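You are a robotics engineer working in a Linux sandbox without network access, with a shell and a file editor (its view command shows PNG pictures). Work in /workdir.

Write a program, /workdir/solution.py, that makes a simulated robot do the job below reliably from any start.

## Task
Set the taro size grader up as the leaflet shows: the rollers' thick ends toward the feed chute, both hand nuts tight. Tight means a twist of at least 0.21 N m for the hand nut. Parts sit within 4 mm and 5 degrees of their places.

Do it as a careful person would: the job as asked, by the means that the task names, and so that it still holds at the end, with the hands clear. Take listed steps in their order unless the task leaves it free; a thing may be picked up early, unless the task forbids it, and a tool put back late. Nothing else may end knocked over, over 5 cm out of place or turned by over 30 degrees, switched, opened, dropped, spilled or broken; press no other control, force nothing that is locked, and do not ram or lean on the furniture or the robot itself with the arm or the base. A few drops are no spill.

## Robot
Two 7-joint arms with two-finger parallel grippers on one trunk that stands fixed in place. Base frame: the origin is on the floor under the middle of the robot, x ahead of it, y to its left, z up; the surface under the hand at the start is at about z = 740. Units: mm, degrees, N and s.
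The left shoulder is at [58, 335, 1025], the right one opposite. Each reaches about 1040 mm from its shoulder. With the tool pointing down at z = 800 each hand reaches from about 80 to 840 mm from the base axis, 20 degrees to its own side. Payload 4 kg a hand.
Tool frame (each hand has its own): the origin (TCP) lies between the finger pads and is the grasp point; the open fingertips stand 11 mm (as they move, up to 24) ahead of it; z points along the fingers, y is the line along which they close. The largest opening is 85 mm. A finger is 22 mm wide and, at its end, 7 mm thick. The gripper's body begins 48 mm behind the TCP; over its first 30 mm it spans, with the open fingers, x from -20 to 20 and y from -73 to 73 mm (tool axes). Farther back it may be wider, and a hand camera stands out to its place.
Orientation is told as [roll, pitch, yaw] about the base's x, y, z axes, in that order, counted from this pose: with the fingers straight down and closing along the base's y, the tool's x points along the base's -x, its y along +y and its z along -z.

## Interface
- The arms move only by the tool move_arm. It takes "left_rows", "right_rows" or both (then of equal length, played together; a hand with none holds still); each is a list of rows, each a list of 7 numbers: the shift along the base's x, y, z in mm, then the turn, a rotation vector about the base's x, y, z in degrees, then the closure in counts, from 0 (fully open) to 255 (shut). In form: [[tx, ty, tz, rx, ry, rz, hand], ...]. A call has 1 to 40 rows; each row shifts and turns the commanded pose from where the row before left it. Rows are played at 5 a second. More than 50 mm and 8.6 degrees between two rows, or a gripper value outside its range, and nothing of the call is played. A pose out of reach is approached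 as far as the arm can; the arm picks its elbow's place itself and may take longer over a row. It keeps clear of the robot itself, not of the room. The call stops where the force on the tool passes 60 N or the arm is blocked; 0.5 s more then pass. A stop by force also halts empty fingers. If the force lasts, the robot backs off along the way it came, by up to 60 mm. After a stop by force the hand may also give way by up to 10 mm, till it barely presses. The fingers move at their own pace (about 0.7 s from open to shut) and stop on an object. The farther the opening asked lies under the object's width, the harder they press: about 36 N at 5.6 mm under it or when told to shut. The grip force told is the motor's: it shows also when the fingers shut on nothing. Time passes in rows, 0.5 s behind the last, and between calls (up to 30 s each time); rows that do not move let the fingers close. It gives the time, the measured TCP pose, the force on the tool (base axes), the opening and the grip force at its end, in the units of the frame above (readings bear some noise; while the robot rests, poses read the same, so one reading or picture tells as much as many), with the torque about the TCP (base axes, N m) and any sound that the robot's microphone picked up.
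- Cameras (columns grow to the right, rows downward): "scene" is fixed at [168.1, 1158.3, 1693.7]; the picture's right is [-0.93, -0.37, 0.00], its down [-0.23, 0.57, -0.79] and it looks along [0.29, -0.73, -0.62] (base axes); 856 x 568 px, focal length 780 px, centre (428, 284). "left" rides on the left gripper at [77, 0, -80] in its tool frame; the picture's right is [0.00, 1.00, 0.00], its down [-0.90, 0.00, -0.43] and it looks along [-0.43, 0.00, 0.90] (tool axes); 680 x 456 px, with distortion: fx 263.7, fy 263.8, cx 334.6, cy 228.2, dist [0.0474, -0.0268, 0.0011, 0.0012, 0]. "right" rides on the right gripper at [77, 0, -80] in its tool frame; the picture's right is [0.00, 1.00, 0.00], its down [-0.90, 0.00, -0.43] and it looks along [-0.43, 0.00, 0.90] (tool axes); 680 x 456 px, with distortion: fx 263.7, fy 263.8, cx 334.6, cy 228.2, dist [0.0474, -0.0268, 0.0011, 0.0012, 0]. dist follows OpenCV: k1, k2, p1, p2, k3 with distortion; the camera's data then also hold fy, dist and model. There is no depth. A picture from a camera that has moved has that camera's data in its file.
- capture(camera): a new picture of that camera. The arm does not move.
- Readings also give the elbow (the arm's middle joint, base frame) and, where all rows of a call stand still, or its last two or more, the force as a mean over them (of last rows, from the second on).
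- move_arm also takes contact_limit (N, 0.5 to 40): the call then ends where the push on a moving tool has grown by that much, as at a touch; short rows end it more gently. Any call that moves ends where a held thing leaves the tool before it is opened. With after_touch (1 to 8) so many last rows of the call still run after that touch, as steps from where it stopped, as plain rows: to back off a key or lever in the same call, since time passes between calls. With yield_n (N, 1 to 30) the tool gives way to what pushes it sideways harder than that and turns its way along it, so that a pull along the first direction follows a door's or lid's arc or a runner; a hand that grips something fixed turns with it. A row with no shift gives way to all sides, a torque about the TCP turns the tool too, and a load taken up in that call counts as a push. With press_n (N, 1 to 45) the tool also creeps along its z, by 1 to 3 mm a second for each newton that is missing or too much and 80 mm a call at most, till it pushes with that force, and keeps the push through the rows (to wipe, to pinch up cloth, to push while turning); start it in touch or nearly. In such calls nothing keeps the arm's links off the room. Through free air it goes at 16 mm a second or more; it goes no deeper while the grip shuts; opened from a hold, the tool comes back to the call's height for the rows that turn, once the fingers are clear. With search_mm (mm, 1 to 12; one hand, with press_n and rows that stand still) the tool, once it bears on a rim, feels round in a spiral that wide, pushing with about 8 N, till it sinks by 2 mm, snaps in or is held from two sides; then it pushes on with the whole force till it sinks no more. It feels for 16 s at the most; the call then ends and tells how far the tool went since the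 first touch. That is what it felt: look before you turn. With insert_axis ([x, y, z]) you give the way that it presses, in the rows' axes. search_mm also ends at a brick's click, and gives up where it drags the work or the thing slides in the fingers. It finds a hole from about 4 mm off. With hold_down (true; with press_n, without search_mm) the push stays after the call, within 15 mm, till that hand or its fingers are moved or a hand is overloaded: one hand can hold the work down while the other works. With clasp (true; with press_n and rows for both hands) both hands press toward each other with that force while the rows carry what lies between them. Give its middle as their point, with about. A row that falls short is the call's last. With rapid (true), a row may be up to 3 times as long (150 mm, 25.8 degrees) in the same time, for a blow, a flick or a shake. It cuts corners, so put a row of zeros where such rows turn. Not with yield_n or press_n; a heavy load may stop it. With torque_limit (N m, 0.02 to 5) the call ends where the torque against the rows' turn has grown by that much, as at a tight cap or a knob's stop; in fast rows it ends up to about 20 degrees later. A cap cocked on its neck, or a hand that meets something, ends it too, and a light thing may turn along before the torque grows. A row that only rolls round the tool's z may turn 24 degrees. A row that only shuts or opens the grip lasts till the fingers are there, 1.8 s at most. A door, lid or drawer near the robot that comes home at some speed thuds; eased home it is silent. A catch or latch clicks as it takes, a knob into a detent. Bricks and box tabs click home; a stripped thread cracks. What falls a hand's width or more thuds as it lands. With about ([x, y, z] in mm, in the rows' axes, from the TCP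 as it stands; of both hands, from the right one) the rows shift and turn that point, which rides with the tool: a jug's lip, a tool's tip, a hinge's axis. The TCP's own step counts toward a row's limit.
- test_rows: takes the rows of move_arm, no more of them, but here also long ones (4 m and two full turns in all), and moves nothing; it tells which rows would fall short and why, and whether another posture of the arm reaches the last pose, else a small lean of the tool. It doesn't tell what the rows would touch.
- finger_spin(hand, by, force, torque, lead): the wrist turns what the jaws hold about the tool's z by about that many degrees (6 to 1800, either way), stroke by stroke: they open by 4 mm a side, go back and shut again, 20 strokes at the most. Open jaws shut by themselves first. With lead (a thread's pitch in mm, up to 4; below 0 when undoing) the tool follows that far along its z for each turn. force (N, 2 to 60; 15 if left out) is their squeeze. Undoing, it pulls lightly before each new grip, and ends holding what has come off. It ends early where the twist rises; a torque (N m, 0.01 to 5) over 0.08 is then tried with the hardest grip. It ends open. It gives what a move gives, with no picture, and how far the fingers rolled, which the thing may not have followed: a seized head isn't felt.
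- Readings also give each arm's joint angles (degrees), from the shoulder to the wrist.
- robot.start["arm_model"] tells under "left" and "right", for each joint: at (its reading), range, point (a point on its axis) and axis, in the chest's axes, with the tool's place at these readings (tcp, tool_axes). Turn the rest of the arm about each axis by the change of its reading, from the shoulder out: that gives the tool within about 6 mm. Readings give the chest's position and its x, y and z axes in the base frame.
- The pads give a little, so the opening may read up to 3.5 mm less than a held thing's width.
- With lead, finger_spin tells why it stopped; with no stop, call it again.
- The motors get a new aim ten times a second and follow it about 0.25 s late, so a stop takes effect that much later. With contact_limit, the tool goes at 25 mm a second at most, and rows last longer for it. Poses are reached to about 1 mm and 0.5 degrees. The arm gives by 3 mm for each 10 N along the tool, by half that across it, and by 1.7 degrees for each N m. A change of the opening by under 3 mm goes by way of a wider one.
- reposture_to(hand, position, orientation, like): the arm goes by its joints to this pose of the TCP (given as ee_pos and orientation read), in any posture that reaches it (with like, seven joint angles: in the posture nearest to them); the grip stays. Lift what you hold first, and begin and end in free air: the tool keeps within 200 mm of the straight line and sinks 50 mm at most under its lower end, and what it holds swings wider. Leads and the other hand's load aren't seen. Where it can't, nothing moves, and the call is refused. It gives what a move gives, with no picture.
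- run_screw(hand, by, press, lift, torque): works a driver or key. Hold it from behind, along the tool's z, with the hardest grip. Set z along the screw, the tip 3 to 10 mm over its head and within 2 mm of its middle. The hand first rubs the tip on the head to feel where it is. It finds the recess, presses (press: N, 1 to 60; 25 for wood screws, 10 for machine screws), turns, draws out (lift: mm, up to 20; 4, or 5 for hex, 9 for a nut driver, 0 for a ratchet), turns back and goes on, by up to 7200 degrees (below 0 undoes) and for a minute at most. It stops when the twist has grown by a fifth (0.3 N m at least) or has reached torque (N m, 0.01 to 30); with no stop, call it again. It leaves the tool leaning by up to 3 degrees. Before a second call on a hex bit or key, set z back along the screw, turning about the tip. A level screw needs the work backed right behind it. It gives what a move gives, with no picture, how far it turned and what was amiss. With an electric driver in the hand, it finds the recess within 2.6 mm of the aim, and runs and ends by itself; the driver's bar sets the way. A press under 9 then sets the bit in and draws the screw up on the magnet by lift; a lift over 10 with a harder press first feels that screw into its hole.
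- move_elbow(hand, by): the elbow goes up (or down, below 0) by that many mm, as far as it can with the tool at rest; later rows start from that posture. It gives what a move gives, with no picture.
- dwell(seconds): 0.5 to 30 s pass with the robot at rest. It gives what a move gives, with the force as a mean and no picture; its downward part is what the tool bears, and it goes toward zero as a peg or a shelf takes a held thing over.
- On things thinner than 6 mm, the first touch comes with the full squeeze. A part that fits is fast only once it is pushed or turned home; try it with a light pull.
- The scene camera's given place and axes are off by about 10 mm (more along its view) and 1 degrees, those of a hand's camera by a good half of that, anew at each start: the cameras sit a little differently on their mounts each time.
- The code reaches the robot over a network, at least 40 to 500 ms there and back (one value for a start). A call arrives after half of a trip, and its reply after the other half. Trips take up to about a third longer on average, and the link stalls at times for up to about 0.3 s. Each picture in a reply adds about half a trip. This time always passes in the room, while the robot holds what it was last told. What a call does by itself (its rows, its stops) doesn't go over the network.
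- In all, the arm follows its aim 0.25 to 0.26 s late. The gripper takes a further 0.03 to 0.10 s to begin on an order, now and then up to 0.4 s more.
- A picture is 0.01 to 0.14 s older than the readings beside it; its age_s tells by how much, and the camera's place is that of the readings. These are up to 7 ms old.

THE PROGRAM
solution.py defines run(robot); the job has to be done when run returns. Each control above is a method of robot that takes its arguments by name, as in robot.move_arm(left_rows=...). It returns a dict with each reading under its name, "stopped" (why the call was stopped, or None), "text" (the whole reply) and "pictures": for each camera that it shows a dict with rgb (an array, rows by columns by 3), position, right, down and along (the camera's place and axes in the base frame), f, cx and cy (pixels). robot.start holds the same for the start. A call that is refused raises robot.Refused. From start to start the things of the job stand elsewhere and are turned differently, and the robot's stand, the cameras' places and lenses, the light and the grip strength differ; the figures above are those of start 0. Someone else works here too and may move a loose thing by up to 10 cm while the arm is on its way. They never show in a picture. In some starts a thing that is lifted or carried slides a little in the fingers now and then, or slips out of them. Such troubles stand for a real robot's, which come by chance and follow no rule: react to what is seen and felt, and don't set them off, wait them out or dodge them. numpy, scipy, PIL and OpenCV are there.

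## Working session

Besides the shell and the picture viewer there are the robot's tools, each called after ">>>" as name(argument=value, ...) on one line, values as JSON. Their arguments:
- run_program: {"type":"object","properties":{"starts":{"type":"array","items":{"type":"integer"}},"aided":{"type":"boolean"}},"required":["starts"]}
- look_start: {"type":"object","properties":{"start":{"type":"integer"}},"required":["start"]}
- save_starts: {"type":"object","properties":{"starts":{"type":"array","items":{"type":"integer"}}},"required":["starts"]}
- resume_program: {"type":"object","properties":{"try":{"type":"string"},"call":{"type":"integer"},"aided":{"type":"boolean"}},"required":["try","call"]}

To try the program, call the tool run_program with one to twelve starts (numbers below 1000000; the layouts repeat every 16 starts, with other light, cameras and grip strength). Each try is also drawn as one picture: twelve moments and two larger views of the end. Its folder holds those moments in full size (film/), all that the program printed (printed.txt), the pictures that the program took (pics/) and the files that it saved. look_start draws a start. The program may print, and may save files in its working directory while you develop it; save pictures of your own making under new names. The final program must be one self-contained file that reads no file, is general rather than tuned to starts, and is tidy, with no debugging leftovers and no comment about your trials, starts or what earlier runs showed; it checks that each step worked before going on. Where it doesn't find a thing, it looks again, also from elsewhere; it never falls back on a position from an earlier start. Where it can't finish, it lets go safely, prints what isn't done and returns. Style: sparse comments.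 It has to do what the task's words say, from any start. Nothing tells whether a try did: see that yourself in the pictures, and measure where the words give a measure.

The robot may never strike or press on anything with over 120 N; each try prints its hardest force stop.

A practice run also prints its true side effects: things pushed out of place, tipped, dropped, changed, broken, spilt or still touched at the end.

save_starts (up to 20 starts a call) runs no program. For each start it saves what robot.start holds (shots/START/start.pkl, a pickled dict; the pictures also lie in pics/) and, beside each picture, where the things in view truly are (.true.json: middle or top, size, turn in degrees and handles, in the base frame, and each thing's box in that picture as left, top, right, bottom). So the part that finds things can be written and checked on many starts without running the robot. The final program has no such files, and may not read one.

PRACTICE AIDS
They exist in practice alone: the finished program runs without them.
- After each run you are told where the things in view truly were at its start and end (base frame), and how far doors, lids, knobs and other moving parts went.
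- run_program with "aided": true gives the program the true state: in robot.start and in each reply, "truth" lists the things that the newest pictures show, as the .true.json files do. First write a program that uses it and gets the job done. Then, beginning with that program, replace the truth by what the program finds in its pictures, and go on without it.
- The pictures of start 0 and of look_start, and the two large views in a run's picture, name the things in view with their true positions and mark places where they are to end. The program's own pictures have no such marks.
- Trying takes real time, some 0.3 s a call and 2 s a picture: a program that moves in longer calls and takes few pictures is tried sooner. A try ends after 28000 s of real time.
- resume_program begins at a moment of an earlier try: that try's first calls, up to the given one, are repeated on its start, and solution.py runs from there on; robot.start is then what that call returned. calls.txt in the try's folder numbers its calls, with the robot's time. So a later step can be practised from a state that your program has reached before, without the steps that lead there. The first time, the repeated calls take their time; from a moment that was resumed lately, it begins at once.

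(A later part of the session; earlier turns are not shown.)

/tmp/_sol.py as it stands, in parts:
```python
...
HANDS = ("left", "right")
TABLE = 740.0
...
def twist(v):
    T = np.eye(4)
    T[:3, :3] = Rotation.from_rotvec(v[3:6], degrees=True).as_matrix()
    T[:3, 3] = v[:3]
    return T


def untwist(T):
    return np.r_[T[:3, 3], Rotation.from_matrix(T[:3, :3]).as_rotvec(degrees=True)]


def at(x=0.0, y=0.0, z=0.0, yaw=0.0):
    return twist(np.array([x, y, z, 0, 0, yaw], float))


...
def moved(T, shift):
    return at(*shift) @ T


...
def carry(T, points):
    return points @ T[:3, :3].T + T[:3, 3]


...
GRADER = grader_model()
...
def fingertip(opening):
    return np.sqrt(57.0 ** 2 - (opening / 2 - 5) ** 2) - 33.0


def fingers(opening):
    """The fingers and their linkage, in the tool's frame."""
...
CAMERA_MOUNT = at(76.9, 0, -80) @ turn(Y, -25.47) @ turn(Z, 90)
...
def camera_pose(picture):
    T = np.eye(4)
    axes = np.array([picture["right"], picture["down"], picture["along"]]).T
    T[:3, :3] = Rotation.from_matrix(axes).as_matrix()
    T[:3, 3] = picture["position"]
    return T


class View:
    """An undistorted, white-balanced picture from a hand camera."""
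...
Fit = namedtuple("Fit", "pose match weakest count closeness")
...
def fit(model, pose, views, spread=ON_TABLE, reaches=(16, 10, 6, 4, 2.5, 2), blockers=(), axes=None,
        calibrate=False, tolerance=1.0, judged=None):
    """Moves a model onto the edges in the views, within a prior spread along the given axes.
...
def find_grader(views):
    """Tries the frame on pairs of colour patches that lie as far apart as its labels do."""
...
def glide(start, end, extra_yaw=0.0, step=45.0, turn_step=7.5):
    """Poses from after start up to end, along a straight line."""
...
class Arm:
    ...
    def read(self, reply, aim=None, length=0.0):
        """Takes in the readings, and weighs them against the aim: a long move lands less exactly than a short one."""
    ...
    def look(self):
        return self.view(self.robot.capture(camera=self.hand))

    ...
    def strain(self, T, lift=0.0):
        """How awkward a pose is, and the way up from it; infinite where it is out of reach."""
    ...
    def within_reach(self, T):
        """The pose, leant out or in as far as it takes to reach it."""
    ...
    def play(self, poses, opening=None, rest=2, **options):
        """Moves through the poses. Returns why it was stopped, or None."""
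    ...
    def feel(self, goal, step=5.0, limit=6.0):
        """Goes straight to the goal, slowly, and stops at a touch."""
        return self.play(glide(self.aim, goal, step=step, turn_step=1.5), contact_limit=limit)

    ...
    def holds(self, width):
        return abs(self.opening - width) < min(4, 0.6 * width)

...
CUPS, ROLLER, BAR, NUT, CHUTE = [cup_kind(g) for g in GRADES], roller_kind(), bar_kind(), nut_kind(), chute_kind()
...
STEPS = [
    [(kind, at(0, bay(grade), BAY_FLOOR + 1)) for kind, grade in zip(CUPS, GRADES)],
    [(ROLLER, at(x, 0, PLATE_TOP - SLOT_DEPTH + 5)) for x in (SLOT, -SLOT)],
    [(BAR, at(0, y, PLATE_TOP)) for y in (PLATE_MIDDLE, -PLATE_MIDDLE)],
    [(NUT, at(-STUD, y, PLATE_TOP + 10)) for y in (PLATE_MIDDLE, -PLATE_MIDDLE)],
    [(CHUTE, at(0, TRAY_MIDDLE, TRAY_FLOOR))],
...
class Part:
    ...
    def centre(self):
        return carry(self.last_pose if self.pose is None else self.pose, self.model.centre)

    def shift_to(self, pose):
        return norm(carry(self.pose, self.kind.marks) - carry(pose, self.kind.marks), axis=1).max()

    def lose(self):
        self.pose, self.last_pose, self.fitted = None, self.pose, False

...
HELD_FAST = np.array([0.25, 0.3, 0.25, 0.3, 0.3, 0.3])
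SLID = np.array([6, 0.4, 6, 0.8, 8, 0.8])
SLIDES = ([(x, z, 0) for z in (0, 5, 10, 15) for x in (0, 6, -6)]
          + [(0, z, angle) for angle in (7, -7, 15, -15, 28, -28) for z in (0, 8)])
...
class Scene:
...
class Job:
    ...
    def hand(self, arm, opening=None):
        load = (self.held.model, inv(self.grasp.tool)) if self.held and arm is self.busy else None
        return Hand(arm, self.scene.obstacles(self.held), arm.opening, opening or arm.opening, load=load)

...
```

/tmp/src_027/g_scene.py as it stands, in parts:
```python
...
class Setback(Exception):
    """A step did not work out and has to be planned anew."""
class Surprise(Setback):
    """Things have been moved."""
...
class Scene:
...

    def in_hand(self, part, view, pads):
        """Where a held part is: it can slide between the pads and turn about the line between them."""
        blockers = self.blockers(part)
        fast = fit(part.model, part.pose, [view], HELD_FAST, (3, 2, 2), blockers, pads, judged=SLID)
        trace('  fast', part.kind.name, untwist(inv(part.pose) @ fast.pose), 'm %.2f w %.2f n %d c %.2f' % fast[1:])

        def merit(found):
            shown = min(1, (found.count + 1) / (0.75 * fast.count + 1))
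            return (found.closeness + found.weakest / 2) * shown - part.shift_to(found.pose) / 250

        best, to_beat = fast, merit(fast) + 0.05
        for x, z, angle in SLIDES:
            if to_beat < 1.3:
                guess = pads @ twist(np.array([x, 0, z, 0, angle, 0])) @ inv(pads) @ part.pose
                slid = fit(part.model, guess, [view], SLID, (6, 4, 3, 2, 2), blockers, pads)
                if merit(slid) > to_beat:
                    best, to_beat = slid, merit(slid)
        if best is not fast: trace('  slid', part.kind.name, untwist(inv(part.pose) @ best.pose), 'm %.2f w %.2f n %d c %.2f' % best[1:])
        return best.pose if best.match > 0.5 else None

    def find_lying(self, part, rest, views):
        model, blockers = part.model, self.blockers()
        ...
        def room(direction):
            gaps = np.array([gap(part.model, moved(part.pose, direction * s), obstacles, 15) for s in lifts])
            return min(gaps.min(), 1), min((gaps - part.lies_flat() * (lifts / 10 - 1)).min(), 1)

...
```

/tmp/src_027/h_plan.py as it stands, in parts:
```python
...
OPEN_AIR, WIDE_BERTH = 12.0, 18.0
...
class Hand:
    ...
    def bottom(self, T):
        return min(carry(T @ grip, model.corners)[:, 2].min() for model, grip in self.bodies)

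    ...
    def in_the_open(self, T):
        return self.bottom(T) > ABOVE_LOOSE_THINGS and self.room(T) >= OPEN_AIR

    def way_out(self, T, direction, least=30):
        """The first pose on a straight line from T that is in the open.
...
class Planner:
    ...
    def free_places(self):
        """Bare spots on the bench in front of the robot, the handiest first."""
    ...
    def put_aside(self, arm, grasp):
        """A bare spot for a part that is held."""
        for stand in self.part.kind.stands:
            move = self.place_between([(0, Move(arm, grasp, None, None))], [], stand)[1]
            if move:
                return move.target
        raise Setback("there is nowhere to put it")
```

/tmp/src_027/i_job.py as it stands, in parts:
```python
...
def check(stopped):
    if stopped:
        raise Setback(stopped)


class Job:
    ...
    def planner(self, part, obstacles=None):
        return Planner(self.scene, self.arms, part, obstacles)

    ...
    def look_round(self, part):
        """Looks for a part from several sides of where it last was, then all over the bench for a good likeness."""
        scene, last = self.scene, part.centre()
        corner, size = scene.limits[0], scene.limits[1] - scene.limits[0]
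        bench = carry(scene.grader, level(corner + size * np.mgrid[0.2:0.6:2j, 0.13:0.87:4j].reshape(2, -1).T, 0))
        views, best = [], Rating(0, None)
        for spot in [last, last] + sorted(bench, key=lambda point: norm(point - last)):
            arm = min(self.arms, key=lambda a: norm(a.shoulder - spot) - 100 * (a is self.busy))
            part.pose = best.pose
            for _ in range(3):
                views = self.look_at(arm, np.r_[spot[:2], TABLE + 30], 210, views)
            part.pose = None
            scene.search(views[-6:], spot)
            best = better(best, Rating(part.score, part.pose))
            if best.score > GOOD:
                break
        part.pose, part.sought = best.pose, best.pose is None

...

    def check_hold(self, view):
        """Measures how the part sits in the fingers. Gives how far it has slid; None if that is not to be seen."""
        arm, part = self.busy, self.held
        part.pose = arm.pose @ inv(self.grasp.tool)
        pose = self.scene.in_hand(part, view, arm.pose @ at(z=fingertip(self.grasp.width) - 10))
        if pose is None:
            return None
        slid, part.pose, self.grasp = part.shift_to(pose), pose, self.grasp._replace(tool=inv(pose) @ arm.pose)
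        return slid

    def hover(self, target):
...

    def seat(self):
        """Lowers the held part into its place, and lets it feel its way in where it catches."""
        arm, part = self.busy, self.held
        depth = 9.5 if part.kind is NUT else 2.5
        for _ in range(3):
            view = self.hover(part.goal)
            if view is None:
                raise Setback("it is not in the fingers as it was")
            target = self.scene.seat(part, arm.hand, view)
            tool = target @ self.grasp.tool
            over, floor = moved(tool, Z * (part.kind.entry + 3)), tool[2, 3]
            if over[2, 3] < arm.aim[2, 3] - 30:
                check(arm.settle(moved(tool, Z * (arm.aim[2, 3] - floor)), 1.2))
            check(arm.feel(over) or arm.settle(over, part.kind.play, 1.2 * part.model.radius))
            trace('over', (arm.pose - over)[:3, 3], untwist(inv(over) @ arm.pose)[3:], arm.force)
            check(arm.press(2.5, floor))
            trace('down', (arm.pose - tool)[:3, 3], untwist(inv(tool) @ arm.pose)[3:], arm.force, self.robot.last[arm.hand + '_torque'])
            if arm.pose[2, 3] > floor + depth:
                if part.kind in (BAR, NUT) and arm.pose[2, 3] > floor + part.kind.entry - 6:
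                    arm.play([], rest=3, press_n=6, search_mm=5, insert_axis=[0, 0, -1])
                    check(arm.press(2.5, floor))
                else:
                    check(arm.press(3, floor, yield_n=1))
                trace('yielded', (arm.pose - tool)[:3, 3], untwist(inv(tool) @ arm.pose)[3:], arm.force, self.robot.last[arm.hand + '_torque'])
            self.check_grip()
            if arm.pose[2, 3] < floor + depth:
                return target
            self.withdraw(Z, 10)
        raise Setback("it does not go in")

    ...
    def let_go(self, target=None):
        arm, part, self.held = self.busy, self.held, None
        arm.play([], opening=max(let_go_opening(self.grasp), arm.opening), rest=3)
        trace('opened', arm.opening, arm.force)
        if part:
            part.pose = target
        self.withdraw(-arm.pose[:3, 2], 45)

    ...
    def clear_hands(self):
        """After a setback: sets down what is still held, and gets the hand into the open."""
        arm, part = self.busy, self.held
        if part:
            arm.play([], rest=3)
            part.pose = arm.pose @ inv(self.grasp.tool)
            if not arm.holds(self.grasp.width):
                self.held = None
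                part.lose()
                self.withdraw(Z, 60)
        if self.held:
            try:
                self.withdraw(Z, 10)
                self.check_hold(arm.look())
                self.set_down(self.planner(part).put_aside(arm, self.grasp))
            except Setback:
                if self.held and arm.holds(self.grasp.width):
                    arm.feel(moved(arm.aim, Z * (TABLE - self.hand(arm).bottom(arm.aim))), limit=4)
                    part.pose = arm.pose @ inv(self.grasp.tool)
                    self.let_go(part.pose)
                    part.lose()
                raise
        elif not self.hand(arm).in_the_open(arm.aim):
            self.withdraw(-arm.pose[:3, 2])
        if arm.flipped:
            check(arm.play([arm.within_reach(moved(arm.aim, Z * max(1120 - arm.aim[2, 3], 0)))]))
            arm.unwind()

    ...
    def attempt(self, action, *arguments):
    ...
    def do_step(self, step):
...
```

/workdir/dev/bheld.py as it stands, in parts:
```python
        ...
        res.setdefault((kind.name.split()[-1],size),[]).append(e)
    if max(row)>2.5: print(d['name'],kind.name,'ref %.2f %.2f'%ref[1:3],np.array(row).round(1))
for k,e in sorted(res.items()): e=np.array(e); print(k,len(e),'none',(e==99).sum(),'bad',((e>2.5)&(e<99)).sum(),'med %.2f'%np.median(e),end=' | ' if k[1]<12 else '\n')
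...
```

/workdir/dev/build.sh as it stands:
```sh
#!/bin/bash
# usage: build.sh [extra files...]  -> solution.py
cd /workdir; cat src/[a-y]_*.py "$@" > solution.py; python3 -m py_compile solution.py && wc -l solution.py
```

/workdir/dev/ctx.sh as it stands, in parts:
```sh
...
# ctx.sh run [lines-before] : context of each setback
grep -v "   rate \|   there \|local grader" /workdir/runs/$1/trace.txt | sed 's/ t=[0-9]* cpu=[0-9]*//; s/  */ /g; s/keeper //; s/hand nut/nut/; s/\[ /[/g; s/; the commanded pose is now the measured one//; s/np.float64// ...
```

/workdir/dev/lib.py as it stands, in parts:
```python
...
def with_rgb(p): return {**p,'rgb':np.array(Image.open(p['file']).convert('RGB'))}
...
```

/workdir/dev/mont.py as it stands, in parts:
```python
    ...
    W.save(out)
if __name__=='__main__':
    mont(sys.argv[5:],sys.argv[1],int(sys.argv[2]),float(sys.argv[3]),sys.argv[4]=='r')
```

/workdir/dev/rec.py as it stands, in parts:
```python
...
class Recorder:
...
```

```bash
cd /workdir; cat > dev/mkheld2.py <<'EOF'
# views of held parts over their places, from the pictures of runs alone
exec(open('dev/lib.py').read())
import sys
def trace(*a): pass
out=[]
for run in sorted(glob.glob('runs/027_*')+glob.glob('runs/029_*')+glob.glob('runs/030_*'))[int(sys.argv[1])::2]:
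    F=[f for f in sorted(glob.glob(run+'/pics/*.png')) if '/000_' not in f and 'scene' not in f]
    if len(F)<30: continue
    M={h:np.zeros(7) for h in HANDS}; hand=lambda f:f.split('_')[-1][:-4]
    pic=lambda f:{**json.load(open(f[:-3]+'json')),'file':f}
    vs=[View(with_rgb(pic(f)),M[hand(f)],85) for f in F[:16]]; close=vs[1:7]+vs[9:15]
    G=fit(GRADER,find_grader(vs[1:3]),close,reaches=(10,10,6,4,2.5),calibrate=True).pose
    own={h:fit(GRADER,G,[v for v in close if v.mount is M[h]],reaches=(2.5,2,2),calibrate=True).pose for h in HANDS}
    sc=Scene(own); n=0
    for prev,f in zip(F[15:],F[16:]):
        tool=camera_pose(pic(f))@inv(CAMERA_MOUNT)
        if (camera_pose(pic(prev))@inv(CAMERA_MOUNT))[2,3]>850: continue
        best=None
        for j,p in enumerate(sc.parts):
            c=[(norm(np.r_[d[:2]/5,d[3:]/2]),k) for k,g in enumerate(p.kind.grasps) for d in [untwist(inv(p.goal)@tool@inv(g.tool))] if 15<d[2]<220]
            if c and min(c)[0]<1.2:
                g=p.kind.grasps[min(c)[1]]; v=View(with_rgb(pic(f)),M[hand(f)],g.width); T=tool@inv(g.tool)
                r=fit(p.model,T,[v],np.array([.8,.5,.8,.4,.4,.4]),(4,3,2,2),[],tool@at(z=fingertip(g.width)-10))
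                if r.count>30 and (best is None or r.match>best['match']): best=dict(name=run[5:8]+':'+run.split('start')[1]+':'+f.split('/')[-1][:3],j=j,pic=pic(f),mount=M[hand(f)],w=g.width,T=T,ref=r.pose,match=r.match,G=sc.grader)
        if best: out.append(best); n+=1
    print(run,n,[(d['name'],d['j'],round(d['match'],2)) for d in out[-n:] if d['match']<.7],flush=True)
pickle.dump(out,open(f'/tmp/held2_{sys.argv[1]}.pkl','wb'))
EOF
export OMP_NUM_THREADS=1 OPENBLAS_NUM_THREADS=1; time (python3 dev/mkheld2.py 0 & python3 dev/mkheld2.py 1; wait) 2>&1 | sed 's/np.float64//g'
```

```text
runs/027_start100 11 []
runs/027_start101 11 [('027:101:229', 3, (0.64))]
runs/027_start102 11 []
runs/027_start103 11 [('027:103:075', 0, (0.66)), ('027:103:171', 3, (0.28)), ('027:103:277', 6, (0.65))]
runs/027_start105 11 [('027:105:169', 3, (0.65)), ('027:105:279', 6, (0.68))]
runs/027_start108 11 [('027:108:135', 2, (0.58))]
runs/027_start83 11 [('027:83:283', 6, (0.65))]
runs/027_start95 12 [('027:95:073', 0, (0.61)), ('027:95:102', 1, (0.59)), ('027:95:231', 3, (0.63)), ('027:95:333', 6, (0.67))]
runs/027_start96 11 [('027:96:079', 0, (0.59))]
runs/027_start97 11 [('027:97:258', 6, (0.64))]
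runs/027_start99 11 []
runs/029_start104 11 [('029:104:370', 6, (0.69))]
runs/029_start106 11 [('029:106:178', 3, (0.7))]
runs/029_start107 11 [('029:107:108', 1, (0.59)), ('029:107:169', 3, (0.61)), ('029:107:281', 6, (0.68))]
runs/029_start109 11 [('029:109:267', 6, (0.62))]
runs/029_start110 11 [('029:110:129', 2, (0.66)), ('029:110:294', 6, (0.64))]
runs/029_start111 11 [('029:111:188', 3, (0.69))]
runs/029_start112 11 [('029:112:079', 0, (0.6)), ('029:112:292', 6, (0.64))]
runs/029_start113 11 [('029:113:272', 6, (0.66))]
runs/029_start115 11 []
runs/029_start116 11 [('029:116:135', 2, (0.69)), ('029:116:159', 3, (0.68))]
runs/029_start117 11 [('029:117:078', 0, (0.5))]
runs/029_start98 11 [('029:98:278', 6, (0.69))]
runs/030_start104 11 [('030:104:131', 1, (0.63)), ('030:104:548', 10, (0.69))]
runs/030_start112 11 [('030:112:078', 0, (0.68))]
runs/030_start95 11 [('030:95:282', 6, (0.7)), ('030:95:505', 10, (0.5))]
real	1m16.950s
user	2m24.871s
sys	0m2.467s
```

```bash
cd /workdir; cat > dev/bheld2.py <<'EOF'
exec(open('dev/lib.py').read())
import sys
def trace(*a): pass
H=pickle.load(open(f'/tmp/held2_{sys.argv[1]}.pkl','rb')); rng=np.random.default_rng(int(sys.argv[1])); out=[]
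for d in H:
    v=View(with_rgb(d['pic']),d['mount'],d['w']); sc=Scene(dict(left=d['G'],right=d['G'])); part=sc.parts[d['j']]; kind=part.kind
    pads=v.tool@at(z=fingertip(d['w'])-10); bl=[]; T=d['ref']
    for size in ((0,0,4,8,12) if kind is BAR else (0,rng.choice([4,8,12]))):
        a=rng.uniform(-60,60); dv=np.r_[size*np.sin(np.radians(a)),0,size*np.cos(np.radians(a)),0,rng.normal()*size*.4*(kind is not ROLLER),0]
        P=pads@inv(twist(dv+rng.normal(size=6)*[.2,.1,.2,.1,.1,.1]))@inv(pads)@(T if size else d['T'])
        fits=[fit(part.model,P,[v],HELD_FAST,(3,2,2),bl,pads,judged=SLID)]
        for x,z,angle in SLIDES:
            if max(f.closeness+f.weakest/2 for f in fits)>1.38: break
            fits.append(fit(part.model,pads@twist(np.array([x,0,z,0,angle,0]))@inv(pads)@P,[v],SLID,(6,4,3,2,2),bl,pads))
        out.append(dict(name=d['name'],j=d['j'],size=size,P=P,T=T,pads=pads,fits=[tuple(f) for f in fits],match=d['match']))
pickle.dump(out,open(f'/tmp/fits_{sys.argv[1]}.pkl','wb'))
EOF
cat > dev/merit.py <<'EOF'
exec(open('dev/lib.py').read())
D=sum((pickle.load(open(f'/tmp/fits_{k}.pkl','rb')) for k in (0,1)),[]); K=[k for s in STEPS for k,_ in s]
def shift(kind,A,B): return norm(carry(A,kind.marks)-carry(B,kind.marks),axis=1).max()
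def choose(d,weak=.5,per=250,rise_per=1e9,free=1,margin=.05,wcap=1):
    kind=K[d['j']]; fits=[Fit(*f) for f in d['fits']]; fast=fits[0]
    def merit(f):
        shown=min(1,(f.count+1)/(.75*fast.count+1)); rise=(carry(f.pose,kind.model.centre)-carry(d['P'],kind.model.centre))[2]
        return (f.closeness+min(f.weakest,wcap)*weak)*shown-shift(kind,d['P'],f.pose)/per-max(rise-free,0)/rise_per
    best,tb=fast,merit(fast)+margin
    for f in fits[1:]:
        if tb<1.3 and merit(f)>tb: best,tb=f,merit(f)
    return best
def report(verbose=False,**kw):
    R={}
    for d in D:
        kind=K[d['j']]; b=choose(d,**kw); e=shift(kind,d['T'],b.pose) if b.match>.5 else 99
        R.setdefault((kind.name.split()[-1],bool(d['size']>0)),[]).append(e)
        if verbose and e>3 and (d['size']==0 or verbose>1): print(d['name'],kind.name,d['size'],'err %.1f'%e,'ref %.2f'%d['match'],'fast m%.2f w%.2f n%d c%.2f'%d['fits'][0][1:],'best m%.2f w%.2f n%d c%.2f'%b[1:],carry(b.pose,kind.model.centre)-carry(d['P'],kind.model.centre))
    print(kw,' | '.join(f'{k[0]}{"*"*k[1]} {((np.array(e)>3)&(np.array(e)<99)).sum()}+{(np.array(e)==99).sum()}/{len(e)}' for k,e in sorted(R.items())))
if __name__=='__main__':
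    report(2)
    for kw in (dict(rise_per=40),dict(rise_per=20),dict(rise_per=10),dict(rise_per=20,weak=.25),dict(rise_per=20,per=120)): report(**kw)
EOF
export OMP_NUM_THREADS=1 OPENBLAS_NUM_THREADS=1; time (python3 dev/bheld2.py 0 & python3 dev/bheld2.py 1; wait); python3 dev/merit.py
```

```text
027:100:318 keeper bar 8 err 4.0 ref 0.96 fast m0.92 w0.22 n143 c0.84 best m0.96 w0.80 n137 c0.93 [ 1.17 -0.04  0.86]
027:105:279 keeper bar 8 err 3.4 ref 0.68 fast m0.35 w0.02 n98 c0.32 best m0.69 w0.50 n106 c0.66 [ 2.22  0.19 -8.89]
027:96:183 green cup 12 err 3.8 ref 0.99 fast m0.44 w0.21 n94 c0.40 best m0.98 w0.92 n102 c0.90 [-0.2  -5.14 -9.65]
027:99:090 red cup 0 err 3.5 ref 0.81 fast m0.79 w0.26 n207 c0.71 best m0.97 w0.96 n207 c0.91 [-0.37 -0.25 -1.3 ]
027:99:090 red cup 8 err 3.6 ref 0.81 fast m0.30 w0.04 n194 c0.29 best m0.97 w0.96 n207 c0.91 [ 5.76  0.03 -6.46]
029:106:295 keeper bar 12 err 3.6 ref 0.96 fast m0.47 w0.09 n96 c0.43 best m0.97 w0.93 n109 c0.90 [  2.88   0.18 -16.83]
029:106:351 keeper bar 12 err 4.4 ref 0.87 fast m0.68 w0.01 n161 c0.65 best m0.88 w0.68 n143 c0.84 [10.64 -0.08 -3.31]
029:106:405 hand nut 4 err 3.9 ref 0.86 fast m0.94 w0.88 n63 c0.81 best m0.94 w0.88 n63 c0.81 [ 0.03  0.09 -0.04]
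029:113:272 keeper bar 0 err 3.1 ref 0.66 fast m0.66 w0.29 n99 c0.61 best m0.70 w0.31 n99 c0.66 [-2.3  -0.55  0.79]
029:113:272 keeper bar 4 err 3.2 ref 0.66 fast m0.48 w0.14 n97 c0.44 best m0.68 w0.31 n98 c0.65 [ 1.64  0.16 -0.85]
029:113:272 keeper bar 12 err 28.7 ref 0.66 fast m0.41 w0.08 n87 c0.39 best m0.59 w0.48 n83 c0.55 [1.45 1.68 5.06]
029:116:260 keeper bar 0 err 3.3 ref 0.71 fast m0.70 w0.42 n99 c0.62 best m0.71 w0.46 n101 c0.67 [-0.06 -0.11 -2.31]
029:116:260 keeper bar 8 err 6.0 ref 0.71 fast m0.29 w0.03 n97 c0.29 best m0.72 w0.47 n104 c0.66 [ 2.24  0.17 -7.73]
029:98:278 keeper bar 8 err 3.2 ref 0.69 fast m0.33 w0.04 n103 c0.30 best m0.69 w0.52 n110 c0.66 [ 0.65 -0.01 -8.77]
030:112:301 keeper bar 12 err 33.6 ref 0.76 fast m0.48 w0.18 n94 c0.43 best m0.63 w0.49 n94 c0.60 [17.52  0.87  4.1 ]
030:112:331 keeper bar 4 err 3.6 ref 0.99 fast m0.97 w0.88 n137 c0.90 best m0.97 w0.88 n137 c0.90 [-0.02 -0.24 -0.41]
030:112:414 hand nut 0 err 3.0 ref 0.91 fast m0.25 w0.07 n64 c0.21 best m0.98 w0.96 n62 c0.84 [0.05 0.03 4.34]
030:112:414 hand nut 12 err 3.6 ref 0.91 fast m0.22 w0.11 n58 c0.21 best m0.98 w0.96 n62 c0.83 [-2.68  0.05 -8.  ]
027:101:108 orange cup 0 err 4.0 ref 0.75 fast m0.74 w0.39 n166 c0.63 best m0.93 w0.77 n167 c0.89 [ 0.25  0.14 -3.21]
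027:101:108 orange cup 8 err 4.0 ref 0.75 fast m0.36 w0.01 n153 c0.31 best m0.95 w0.84 n168 c0.88 [ 7.54  0.04 -7.2 ]
027:101:325 keeper bar 12 err 6.6 ref 0.73 fast m0.28 w0.04 n96 c0.25 best m0.78 w0.61 n100 c0.72 [ 6.54  0.07 -7.34]
027:101:351 keeper bar 4 err 4.2 ref 0.99 fast m0.96 w0.79 n169 c0.86 best m0.96 w0.79 n169 c0.86 [ 0.09 -0.14  0.34]
027:103:075 red cup 0 err 5.9 ref 0.66 fast m0.61 w0.05 n189 c0.53 best m0.93 w0.82 n193 c0.89 [ 0.78  0.13 -5.77]
027:103:075 red cup 4 err 5.5 ref 0.66 fast m0.52 w0.00 n187 c0.44 best m0.95 w0.88 n193 c0.90 [-2.1  -0.2  -8.27]
027:103:171 green cup 0 err 18.4 ref 0.28 fast m0.24 w0.04 n208 c0.18 best m0.67 w0.52 n247 c0.60 [ -0.74  -0.51 -18.55]
027:103:171 green cup 8 err 18.3 ref 0.28 fast m0.39 w0.06 n194 c0.36 best m0.67 w0.50 n247 c0.61 [ -0.3    8.51 -21.71]
027:108:135 yellow cup 0 err 10.2 ref 0.58 fast m0.46 w0.14 n218 c0.38 best m0.96 w0.84 n225 c0.90 [-0.46  0.3  -9.8 ]
027:108:135 yellow cup 12 err 10.1 ref 0.58 fast m0.42 w0.23 n197 c0.39 best m0.96 w0.81 n225 c0.90 [ -0.13  -5.25 -20.24]
027:108:278 keeper bar 4 err 5.2 ref 0.85 fast m0.67 w0.19 n110 c0.57 best m0.78 w0.68 n113 c0.76 [-1.    0.04 -4.99]
027:108:278 keeper bar 8 err 4.5 ref 0.85 fast m0.51 w0.38 n107 c0.48 best m0.78 w0.71 n113 c0.74 [-3.59  0.02 -6.37]
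027:108:278 keeper bar 12 err 4.1 ref 0.85 fast m0.42 w0.05 n100 c0.35 best m0.79 w0.75 n113 c0.74 [ -6.21   0.46 -19.  ]
027:95:073 red cup 0 err 10.5 ref 0.61 fast m0.63 w0.03 n193 c0.53 best m0.96 w0.92 n194 c0.86 [-1.05  0.35 -8.72]
027:95:073 red cup 8 err 9.9 ref 0.61 fast m0.19 w0.01 n177 c0.18 best m0.95 w0.91 n194 c0.87 [  2.31   0.12 -15.14]
027:95:102 orange cup 0 err 11.5 ref 0.59 fast m0.36 w0.09 n225 c0.31 best m0.93 w0.82 n235 c0.80 [ -0.42  -1.21 -11.8 ]
027:95:102 orange cup 8 err 11.3 ref 0.59 fast m0.35 w0.03 n223 c0.33 best m0.92 w0.81 n234 c0.81 [  0.08  -2.26 -18.65]
027:95:333 keeper bar 12 err 5.3 ref 0.67 fast m0.40 w0.08 n101 c0.35 best m0.70 w0.59 n105 c0.66 [ 5.09  0.12 -1.7 ]
027:95:365 keeper bar 12 err 5.9 ref 0.91 fast m0.45 w0.02 n105 c0.44 best m0.93 w0.89 n114 c0.89 [  5.47  -0.13 -12.88]
027:95:410 hand nut 0 err 3.1 ref 0.88 fast m0.08 w0.03 n65 c0.06 best m0.97 w0.94 n62 c0.82 [-0.22  0.02  4.62]
027:95:410 hand nut 12 err 3.1 ref 0.88 fast m0.03 w0.04 n66 c0.05 best m0.97 w0.90 n62 c0.81 [11.89  0.07 -4.15]
027:97:258 keeper bar 12 err 4.5 ref 0.64 fast m0.33 w0.05 n93 c0.31 best m0.66 w0.51 n108 c0.62 [  2.34  -0.06 -19.95]
027:97:283 keeper bar 4 err 4.1 ref 0.91 fast m0.81 w0.08 n137 c0.72 best m0.91 w0.81 n133 c0.87 [ 2.26  0.12 -0.4 ]
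027:97:283 keeper bar 8 err 4.0 ref 0.91 fast m0.27 w0.11 n117 c0.26 best m0.91 w0.81 n133 c0.87 [ -1.93   0.15 -16.2 ]
027:97:283 keeper bar 12 err 3.9 ref 0.91 fast m0.79 w0.12 n138 c0.69 best m0.91 w0.81 n133 c0.87 [10.19  0.02 -1.99]
027:97:339 hand nut 0 err 3.5 ref 0.82 fast m0.03 w0.04 n66 c0.04 best m0.94 w0.90 n70 c0.79 [ 0.2  -0.21 -5.11]
027:97:406 hand nut 8 err 3.0 ref 0.88 fast m0.07 w0.04 n60 c0.07 best m0.97 w0.95 n63 c0.83 [ 4.11 -0.05 -5.12]
029:104:370 keeper bar 0 err 24.5 ref 0.69 fast m0.67 w0.18 n106 c0.63 best m0.75 w0.62 n93 c0.68 [ 9.42 -0.07 15.79]
029:104:370 keeper bar 0 err 24.3 ref 0.69 fast m0.69 w0.18 n106 c0.65 best m0.75 w0.62 n93 c0.68 [ 9.37  0.14 15.61]
029:104:370 keeper bar 4 err 24.4 ref 0.69 fast m0.49 w0.06 n106 c0.44 best m0.76 w0.65 n91 c0.69 [11.93 -0.2  16.7 ]
029:104:370 keeper bar 8 err 24.3 ref 0.69 fast m0.56 w0.09 n140 c0.52 best m0.75 w0.65 n93 c0.68 [6.13 0.09 3.89]
029:104:370 keeper bar 12 err 24.5 ref 0.69 fast m0.50 w0.02 n136 c0.39 best m0.75 w0.63 n93 c0.68 [11.49 -0.28  4.83]
029:104:548 hand nut 12 err 3.5 ref 0.82 fast m0.12 w0.07 n60 c0.10 best m0.98 w0.96 n61 c0.82 [ 1.28  0.11 -9.24]
029:107:108 orange cup 0 err 4.7 ref 0.59 fast m0.49 w0.19 n233 c0.42 best m0.92 w0.83 n237 c0.81 [-0.12  0.86 -4.86]
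029:107:108 orange cup 12 err 4.6 ref 0.59 fast m0.22 w0.03 n224 c0.21 best m0.93 w0.85 n237 c0.81 [ -0.06  -6.5  -14.28]
029:107:281 keeper bar 0 err 3.3 ref 0.68 fast m0.68 w0.52 n106 c0.65 best m0.73 w0.65 n108 c0.70 [-1.66  0.05  1.63]
029:107:281 keeper bar 0 err 3.3 ref 0.68 fast m0.68 w0.51 n106 c0.65 best m0.73 w0.65 n108 c0.70 [-1.69 -0.32  1.46]
029:107:343 hand nut 12 err 3.3 ref 0.77 fast m0.56 w0.22 n57 c0.53 best m0.95 w0.87 n63 c0.80 [-5.61  0.12 -6.4 ]
029:110:129 yellow cup 0 err 4.1 ref 0.66 fast m0.66 w0.47 n217 c0.59 best m0.97 w0.95 n228 c0.90 [-0.41  0.37 -2.68]
029:110:129 yellow cup 8 err 4.0 ref 0.66 fast m0.57 w0.42 n209 c0.48 best m0.96 w0.85 n228 c0.91 [ 0.04 -4.98 -7.01]
029:110:294 keeper bar 8 err 5.8 ref 0.64 fast m0.48 w0.23 n99 c0.40 best m0.64 w0.55 n102 c0.61 [ 2.63 -0.02 -2.68]
029:110:321 keeper bar 0 err 3.1 ref 0.96 fast m0.86 w0.32 n170 c0.81 best m0.99 w0.97 n179 c0.95 [ 2.5  -0.18 -2.1 ]
029:112:292 keeper bar 0 err 31.4 ref 0.64 fast m0.64 w0.23 n109 c0.64 best m0.76 w0.65 n94 c0.65 [ 8.16 -0.13 20.05]
029:112:292 keeper bar 0 err 31.4 ref 0.64 fast m0.65 w0.23 n110 c0.63 best m0.77 w0.64 n97 c0.65 [ 8.4  -0.21 20.36]
029:112:292 keeper bar 4 err 30.5 ref 0.64 fast m0.66 w0.17 n106 c0.57 best m0.74 w0.62 n95 c0.64 [ 8.01  0.45 16.76]
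029:112:292 keeper bar 8 err 31.6 ref 0.64 fast m0.55 w0.22 n105 c0.50 best m0.83 w0.70 n92 c0.71 [ 7.96  0.09 23.91]
029:112:292 keeper bar 12 err 31.4 ref 0.64 fast m0.34 w0.02 n97 c0.28 best m0.80 w0.69 n92 c0.71 [8.77 0.21 9.54]
029:112:373 keeper bar 4 err 3.8 ref 0.96 fast m0.96 w0.81 n136 c0.85 best m0.96 w0.81 n136 c0.85 [ 0.03  0.17 -0.46]
029:115:117 orange cup 0 err 5.9 ref 0.76 fast m0.67 w0.37 n215 c0.54 best m0.90 w0.77 n227 c0.75 [-0.34  0.56 -4.74]
029:115:117 orange cup 4 err 5.8 ref 0.76 fast m0.35 w0.10 n209 c0.30 best m0.90 w0.76 n227 c0.76 [ 0.2   2.78 -7.06]
029:115:148 yellow cup 0 err 3.7 ref 0.74 fast m0.76 w0.19 n226 c0.66 best m0.99 w0.97 n228 c0.89 [-0.27 -0.07 -3.85]
029:115:148 yellow cup 4 err 3.6 ref 0.74 fast m0.41 w0.11 n216 c0.34 best m0.98 w0.90 n228 c0.89 [-0.03  2.51 -5.25]
029:115:219 roller 0 err 3.9 ref 0.89 fast m0.87 w0.50 n126 c0.74 best m0.93 w0.86 n123 c0.86 [-0.22 -0.77  2.17]
029:115:277 keeper bar 12 err 8.4 ref 0.76 fast m0.46 w0.02 n108 c0.43 best m0.78 w0.62 n123 c0.74 [  3.9    0.34 -18.52]
029:117:078 red cup 0 err 8.7 ref 0.50 fast m0.46 w0.01 n192 c0.43 best m0.89 w0.73 n193 c0.81 [-1.63  0.05 -7.49]
029:117:078 red cup 8 err 8.4 ref 0.50 fast m0.30 w0.03 n178 c0.27 best m0.93 w0.84 n194 c0.84 [  2.47  -0.02 -13.69]
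030:104:131 orange cup 0 err 6.0 ref 0.63 fast m0.41 w0.12 n214 c0.35 best m0.91 w0.80 n224 c0.79 [-0.33  1.   -6.2 ]
030:104:131 orange cup 8 err 5.7 ref 0.63 fast m0.19 w0.04 n189 c0.16 best m0.90 w0.73 n224 c0.78 [ -0.04   3.77 -11.88]
030:104:339 keeper bar 0 err 21.2 ref 0.79 fast m0.79 w0.22 n107 c0.73 best m0.84 w0.65 n95 c0.77 [ 8.71 -0.3  13.24]
030:104:339 keeper bar 0 err 21.5 ref 0.79 fast m0.77 w0.21 n108 c0.73 best m0.83 w0.65 n95 c0.77 [ 8.78 -0.12 13.82]
030:104:339 keeper bar 4 err 21.4 ref 0.79 fast m0.57 w0.01 n104 c0.46 best m0.84 w0.57 n93 c0.79 [14.04  0.28 10.37]
030:104:339 keeper bar 8 err 21.3 ref 0.79 fast m0.54 w0.09 n101 c0.50 best m0.83 w0.56 n93 c0.79 [ 4.4   0.21 11.17]
030:104:339 keeper bar 12 err 21.6 ref 0.79 fast m0.42 w0.02 n97 c0.41 best m0.83 w0.59 n92 c0.78 [9.72 0.16 7.29]
030:104:548 feed chute 0 err 4.3 ref 0.69 fast m0.51 w0.26 n194 c0.45 best m0.91 w0.78 n193 c0.78 [ 0.14 -0.77 -2.35]
030:104:548 feed chute 12 err 4.5 ref 0.69 fast m0.44 w0.00 n199 c0.30 best m0.90 w0.78 n193 c0.78 [  0.01   5.91 -12.79]
030:95:422 hand nut 0 err 3.0 ref 0.88 fast m0.25 w0.11 n65 c0.21 best m0.97 w0.94 n63 c0.82 [-0.4   0.02  4.87]
030:95:422 hand nut 12 err 3.6 ref 0.88 fast m0.11 w0.03 n65 c0.09 best m0.97 w0.94 n63 c0.82 [ 9.85  0.12 -4.88]
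030:95:505 feed chute 12 err 23.3 ref 0.50 fast m0.23 w0.01 n164 c0.23 best m0.87 w0.34 n163 c0.84 [-2.27 -0.25  0.43]
{} bar 11+0/104 | bar* 33+0/156 | chute 1+0/26 | chute* 2+0/26 | cup 13+0/105 | cup* 14+0/105 | nut 4+0/52 | nut* 7+0/52 | roller 1+0/52 | roller* 0+0/52
{'rise_per': 40} bar 5+0/104 | bar* 30+0/156 | chute 1+0/26 | chute* 2+0/26 | cup 13+0/105 | cup* 14+0/105 | nut 2+0/52 | nut* 7+0/52 | roller 1+0/52 | roller* 0+0/52
{'rise_per': 20} bar 5+0/104 | bar* 28+0/156 | chute 1+0/26 | chute* 2+0/26 | cup 13+0/105 | cup* 14+0/105 | nut 2+0/52 | nut* 7+0/52 | roller 1+0/52 | roller* 0+0/52
{'rise_per': 10} bar 4+0/104 | bar* 29+0/156 | chute 1+0/26 | chute* 2+0/26 | cup 13+0/105 | cup* 14+0/105 | nut 2+0/52 | nut* 7+0/52 | roller 1+0/52 | roller* 0+0/52
{'rise_per': 20, 'weak': 0.25} bar 2+0/104 | bar* 26+0/156 | chute 1+0/26 | chute* 2+0/26 | cup 14+0/105 | cup* 14+0/105 | nut 2+0/52 | nut* 7+0/52 | roller 1+0/52 | roller* 0+0/52
{'rise_per': 20, 'per': 120} bar 3+0/104 | bar* 31+0/156 | chute 1+0/26 | chute* 2+0/26 | cup 13+0/105 | cup* 14+0/105 | nut 2+0/52 | nut* 7+0/52 | roller 1+0/52 | roller* 0+0/52
real	2m11.718s
user	3m20.814s
sys	0m57.166s
```

```bash
cd /workdir; python3 - <<'EOF'
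def sub(f,a,b):
    s=open(f).read(); assert s.count(a)==1,(f,a,s.count(a)); open(f,'w').write(s.replace(a,b))
f='src/g_scene.py'
sub(f,'''    def in_hand(self, part, view, pads):
        """Where a held part is: it can slide between the pads and turn about the line between them."""
        blockers = self.blockers(part)
        fast = fit(part.model, part.pose, [view], HELD_FAST''','''    def in_hand(self, part, views, pads):
        """Fits a held part: it can slide between the pads, though hardly up, and turn about the line between them."""
        blockers = self.blockers(part)
        fast = fit(part.model, part.pose, views, HELD_FAST''')
sub(f,'''            return (found.closeness + found.weakest / 2) * shown - part.shift_to(found.pose) / 250
''','''            rise = max((carry(found.pose, part.model.centre) - part.centre())[2] - 1, 0)
            return (found.closeness + found.weakest / 2) * shown - part.shift_to(found.pose) / 250 - rise / 25
''')
sub(f,'slid = fit(part.model, guess, [view], SLID','slid = fit(part.model, guess, views, SLID')
sub(f,'''        return best.pose if best.match > 0.5 else None

    def find_lying''','''        return best

    def find_lying''')
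f='src/i_job.py'
sub(f,'''    def check_hold(self, view):
        """Measures how the part sits in the fingers. Gives how far it has slid; None if that is not to be seen."""
        arm, part = self.busy, self.held
        part.pose = arm.pose @ inv(self.grasp.tool)
        pose = self.scene.in_hand(part, view, arm.pose @ at(z=fingertip(self.grasp.width) - 10))
        if pose is None:
            return None
        slid, part.pose, self.grasp = part.shift_to(pose), pose, self.grasp._replace(tool=inv(pose) @ arm.pose)
        return slid
''','''    def other_backgrounds(self, view):
        """More views of the held part, taken a little to either side but placed like the given one."""
        arm, here, views = self.busy, self.busy.aim, []
        for side in (-25, 25):
            there = arm.within_reach(moved(here @ at(y=side), 12 * Z))
            if self.hand(arm).in_the_open(there):
                check(arm.play(glide(arm.aim, there, step=15)))
                views.append(arm.look())
                views[-1].nominal, views[-1].tool = view.nominal, view.tool
                check(arm.play(glide(arm.aim, here, step=15)))
        return views

    def check_hold(self, view):
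        """Measures how the part sits in the fingers. Gives how far it has slid; None if that is not to be seen."""
        part, pads = self.held, view.tool @ at(z=fingertip(self.grasp.width) - 10)
        part.pose = view.tool @ inv(self.grasp.tool)
        found = self.scene.in_hand(part, [view], pads)
        if found.match < (0.85 if part.shift_to(found.pose) > 2 else 0.55):
            found = self.scene.in_hand(part, [view] + self.other_backgrounds(view), pads)
        if found.match < 0.5:
            return None
        slid, part.pose = part.shift_to(found.pose), found.pose
        self.grasp = self.grasp._replace(tool=inv(found.pose) @ view.tool)
        return slid
''')
sub(f,'''        for _ in range(3):
            view = self.hover(part.goal)''','''        for retry in (False, True, True):
            view = self.hover(part.goal)''')
sub(f,'''                if part.kind in (BAR, NUT) and arm.pose[2, 3] > floor + part.kind.entry - 6:''','''                if (retry or part.kind in (BAR, NUT)) and arm.pose[2, 3] > floor + part.kind.entry - 6:''')
sub(f,'''            except Setback:
                if self.held and arm.holds(self.grasp.width):
                    arm.feel(moved(arm.aim, Z * (TABLE - self.hand(arm).bottom(arm.aim))), limit=4)
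                    part.pose = arm.pose @ inv(self.grasp.tool)
                    self.let_go(part.pose)
                    part.lose()
                raise
''','''            except Setback:
                if self.held and arm.holds(self.grasp.width):
                    self.lay_down()
                raise
''')
sub(f,'''    def seat(self):
''','''    def lay_down(self):
        """Lowers a part that cannot be set down properly until it touches, on a bare spot if one is to be had."""
        arm, part = self.busy, self.held
        part.pose = arm.pose @ inv(self.grasp.tool)
        self.attempt(self.go, arm, self.planner(part).over_bare_spot(arm, self.hand(arm)))
        arm.feel(moved(arm.aim, Z * (TABLE - self.hand(arm).bottom(arm.aim))), limit=4)
        part.pose = arm.pose @ inv(self.grasp.tool)
        self.let_go(part.pose)
        part.lose()

    def seat(self):
''')
f='src/h_plan.py'
sub(f,'''        raise Setback("there is nowhere to put it")
''','''        raise Setback("there is nowhere to put it")

    def over_bare_spot(self, arm, hand):
        """A pose from which the loaded hand, turned as it is, can go straight down to the bench."""
        for _, spot in self.free_places():
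            low = moved(arm.aim, np.r_[(spot - self.part.centre())[:2], TABLE - hand.bottom(arm.aim)])
            if arm.strain(low, 70) < np.inf and hand.room(low, WIDE_BERTH) >= WIDE_BERTH:
                return hand.way_out(low, Z)
        return None
''')
EOF
cat > dev/slide.py <<'EOF'
class TestJob(Job):
    """Practice only: falsifies the believed hold and the aim, to try the measuring and the recoveries."""
    def __init__(s, robot):
        super().__init__(robot); s.dice = np.random.default_rng(int(abs(robot.start['left_ee_pos'][0]) * 10)); s.laid = set(); s.off = set()
    def hover(s, target):
        part, true = s.held, s.grasp.tool
        if part.kind in (BAR, CHUTE) or s.dice.random() < .3:
            size = s.dice.uniform(4, 11); a = np.radians(s.dice.uniform(-50, 50)); pads = at(z=fingertip(s.grasp.width) - 10)
            dv = np.r_[size * np.sin(a), 0, size * np.cos(a), 0, s.dice.normal() * size * .3 * (part.kind is not ROLLER), 0]
            s.grasp = s.grasp._replace(tool=true @ pads @ twist(dv) @ inv(pads)); trace('FAKE', part.kind.name, dv)
        view = super().hover(target)
        trace('HOLD ERROR', part.kind.name, '%.1f' % norm(carry(inv(true), part.kind.marks) - carry(inv(s.grasp.tool), part.kind.marks), axis=1).max())
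        if part.kind.name not in s.laid and s.dice.random() < (.6 if part.kind is BAR else .2):
            s.laid.add(part.kind.name); trace('LAY', part.kind.name); s.lay_down(); raise Surprise('laid down')
        return view
    def tighten(s, target):
        s.held.pose, s.held = target, None
    def work(s):
        s.attempt(s.survey, 0)
        seat = s.scene.seat
        def off(part, hand, view):
            T = seat(part, hand, view)
            return moved(T, carry(at(yaw=hash(part.kind.name) % 360), X * 2.5)) if part.kind is not BAR else T
        s.scene.seat = off
        done = [s.do_step(s.scene.steps[k]) for k in (0, 1, 2, 4)]
        any(s.attempt(s.park) for _ in range(4))
        return done
def run(robot):
    try:
        print(TestJob(Recorder(robot)).work())
    except Exception:
        trace(traceback.format_exc()); print(traceback.format_exc()[-600:])
EOF
dev/build.sh dev/rec.py dev/slide.py
```

```text
2184 solution.py
```

>>> run_program(starts=[104,112,113,116], aided=true)

```text
start 104: the program ran to its end; ended at 1684 s after 687 calls; force stops 0; side effects: none; picture: runs/034_start104/film.png
truly, at the start (base frame, mm): green grade cup middle [732.0, -238.0, 768.0], turned -112.0 degrees; yellow grade cup middle [555.0, -426.0, 768.0], turned 168.0 degrees; orange grade cup middle [720.0, -393.0, 768.0], turned 33.0 degrees; red grade cup middle [464.0, -260.0, 768.0], turned -103.0 degrees; stepped roller middle [483.0, 50.0, 770.0], turned -92.0 degrees; keeper bar middle [346.0, 205.0, 745.0], turned -131.0 degrees; stepped roller middle [555.0, 48.0, 770.0], turned -92.0 degrees; keeper bar middle [431.0, 369.0, 745.0], turned -118.0 degrees; feed chute middle [704.0, 390.0, 766.0], turned 86.0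 degrees; hand nut middle [396.0, 103.0, 749.0], turned 97.0 degrees; hand nut middle [487.0, 486.0, 749.0], turned -86.0 degrees; roller rest middle [518.0, 49.0, 756.0], turned -92.0 degrees
truly, at the end (base frame, mm): green grade cup middle [694.0, 151.0, 774.0], turned -90.0 degrees; yellow grade cup middle [693.0, 67.0, 774.0], turned -89.0 degrees; orange grade cup middle [696.0, -18.0, 774.0], turned 90.0 degrees; red grade cup middle [693.0, -102.0, 774.0], turned -90.0 degrees; stepped roller middle [658.0, 24.0, 858.0], turned -90.0 degrees; keeper bar middle [694.0, -154.0, 870.0], turned 90.0 degrees; stepped roller middle [728.0, 23.0, 858.0], turned -90.0 degrees; keeper bar middle [695.0, 205.0, 870.0], turned -90.0 degrees; feed chute middle [693.0, 273.0, 903.0], turned -90.0 degrees; hand nut middle [396.0, 103.0, 749.0], turned 97.0 degrees; hand nut middle [487.0, 486.0, 749.0], turned -86.0 degrees
setback: things are not where they were
setback: laid down
setback: laid down
setback: laid down
setback: stopped in row 7 (right hand): the held thing left the tool
setback: laid down
[True, True, True, True]

start 112: the program ran to its end; ended at 2326 s after 1064 calls; force stops 0; side effects: none; picture: runs/034_start112/film.png
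truly, at the start (base frame, mm): green grade cup middle [775.0, -267.0, 768.0], turned -150.0 degrees; yellow grade cup middle [556.0, -425.0, 768.0], turned 127.0 degrees; orange grade cup middle [795.0, -439.0, 768.0], turned -19.0 degrees; red grade cup middle [581.0, -242.0, 768.0], turned 68.0 degrees; stepped roller middle [484.0, 42.0, 770.0], turned -87.0 degrees; keeper bar middle [393.0, 346.0, 745.0], turned 72.0 degrees; stepped roller middle [556.0, 46.0, 770.0], turned -87.0 degrees; keeper bar middle [643.0, 522.0, 745.0], turned 64.0 degrees; feed chute middle [688.0, 381.0, 766.0], turned -159.0 degrees; hand nut middle [355.0, 126.0, 749.0], turned -1.0 degrees; hand nut middle [405.0, 20.0, 749.0], turned 142.0 degrees; roller rest middle [519.0, 44.0, 756.0], turned -87.0 degrees
truly, at the end (base frame, mm): green grade cup middle [696.0, 156.0, 774.0], turned -90.0 degrees; yellow grade cup middle [694.0, 67.0, 774.0], turned -90.0 degrees; orange grade cup middle [694.0, -16.0, 774.0], turned 90.0 degrees; red grade cup middle [694.0, -103.0, 774.0], turned -90.0 degrees; stepped roller middle [660.0, 24.0, 858.0], turned -90.0 degrees; keeper bar middle [694.0, 204.0, 870.0], turned 90.0 degrees; stepped roller middle [728.0, 25.0, 858.0], turned -90.0 degrees; keeper bar middle [695.0, -153.0, 870.0], turned 90.0 degrees; feed chute middle [692.0, 272.0, 903.0], turned -90.0 degrees; hand nut middle [355.0, 126.0, 749.0], turned -1.0 degrees; hand nut middle [405.0, 20.0, 749.0], turned 142.0 degrees
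setback: laid down
setback: laid down
setback: laid down
setback: laid down
setback: laid down
[True, True, True, True]

start 113: the program ran to its end; ended at 1024 s after 470 calls; force stops 0; side effects: none; picture: runs/034_start113/film.png
truly, at the start (base frame, mm): green grade cup middle [696.0, -228.0, 768.0], turned -94.0 degrees; yellow grade cup middle [528.0, -379.0, 768.0], turned 2.0 degrees; orange grade cup middle [705.0, -372.0, 768.0], turned -152.0 degrees; red grade cup middle [465.0, -238.0, 768.0], turned 87.0 degrees; stepped roller middle [477.0, 27.0, 770.0], turned -94.0 degrees; keeper bar middle [520.0, 343.0, 745.0], turned 113.0 degrees; stepped roller middle [549.0, 21.0, 770.0], turned -94.0 degrees; keeper bar middle [689.0, 549.0, 745.0], turned -6.0 degrees; feed chute middle [479.0, 475.0, 766.0], turned 24.0 degrees; hand nut middle [773.0, 366.0, 749.0], turned -63.0 degrees; hand nut middle [873.0, 377.0, 749.0], turned -27.0 degrees; roller rest middle [512.0, 24.0, 756.0], turned -94.0 degrees
truly, at the end (base frame, mm): green grade cup middle [693.0, 154.0, 774.0], turned -89.0 degrees; yellow grade cup middle [692.0, 68.0, 774.0], turned 90.0 degrees; orange grade cup middle [693.0, -18.0, 774.0], turned -90.0 degrees; red grade cup middle [695.0, -105.0, 774.0], turned 90.0 degrees; stepped roller middle [728.0, 23.0, 858.0], turned -90.0 degrees; keeper bar middle [695.0, 205.0, 870.0], turned 90.0 degrees; stepped roller middle [659.0, 23.0, 858.0], turned -90.0 degrees; keeper bar middle [694.0, -154.0, 870.0], turned -90.0 degrees; feed chute middle [693.0, 272.0, 903.0], turned -90.0 degrees; hand nut middle [773.0, 366.0, 749.0], turned -63.0 degrees; hand nut middle [873.0, 377.0, 749.0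], turned -27.0 degrees
setback: things are not where they were
setback: there is no room for the hand
setback: laid down
setback: laid down
[True, True, True, True]

start 116: the program ran to its end; ended at 1346 s after 591 calls; force stops 0; side effects: none; picture: runs/034_start116/film.png
truly, at the start (base frame, mm): green grade cup middle [691.0, -261.0, 768.0], turned -57.0 degrees; yellow grade cup middle [375.0, -325.0, 768.0], turned 16.0 degrees; orange grade cup middle [764.0, -421.0, 768.0], turned 159.0 degrees; red grade cup middle [548.0, -280.0, 768.0], turned 7.0 degrees; stepped roller middle [469.0, 72.0, 770.0], turned -87.0 degrees; keeper bar middle [459.0, 441.0, 745.0], turned -46.0 degrees; stepped roller middle [541.0, 76.0, 770.0], turned -87.0 degrees; keeper bar middle [683.0, 508.0, 745.0], turned -82.0 degrees; feed chute middle [637.0, 380.0, 766.0], turned -120.0 degrees; hand nut middle [471.0, 341.0, 749.0], turned 88.0 degrees; hand nut middle [397.0, 212.0, 749.0], turned 148.0 degrees; roller rest middle [504.0, 74.0, 756.0], turned -87.0 degrees
truly, at the end (base frame, mm): green grade cup middle [695.0, 155.0, 774.0], turned -89.0 degrees; yellow grade cup middle [692.0, 68.0, 774.0], turned -90.0 degrees; orange grade cup middle [695.0, -18.0, 774.0], turned -90.0 degrees; red grade cup middle [693.0, -102.0, 774.0], turned -90.0 degrees; stepped roller middle [729.0, 24.0, 858.0], turned -90.0 degrees; keeper bar middle [693.0, -154.0, 870.0], turned 90.0 degrees; stepped roller middle [660.0, 25.0, 858.0], turned -90.0 degrees; keeper bar middle [695.0, 204.0, 870.0], turned -90.0 degrees; feed chute middle [693.0, 272.0, 903.0], turned -90.0 degrees; hand nut middle [471.0, 341.0, 749.0], turned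 88.0 degrees; hand nut middle [397.0, 212.0, 749.0], turned 148.0 degrees; roller rest middle [505.0, 74.0, 756.0], turned -87.0 degrees
setback: laid down
setback: stopped in row 11 (right hand): the force on the tool changed by as much as was asked
setback: the fingers did not close on it
setback: laid down
[True, True, True, True]
```

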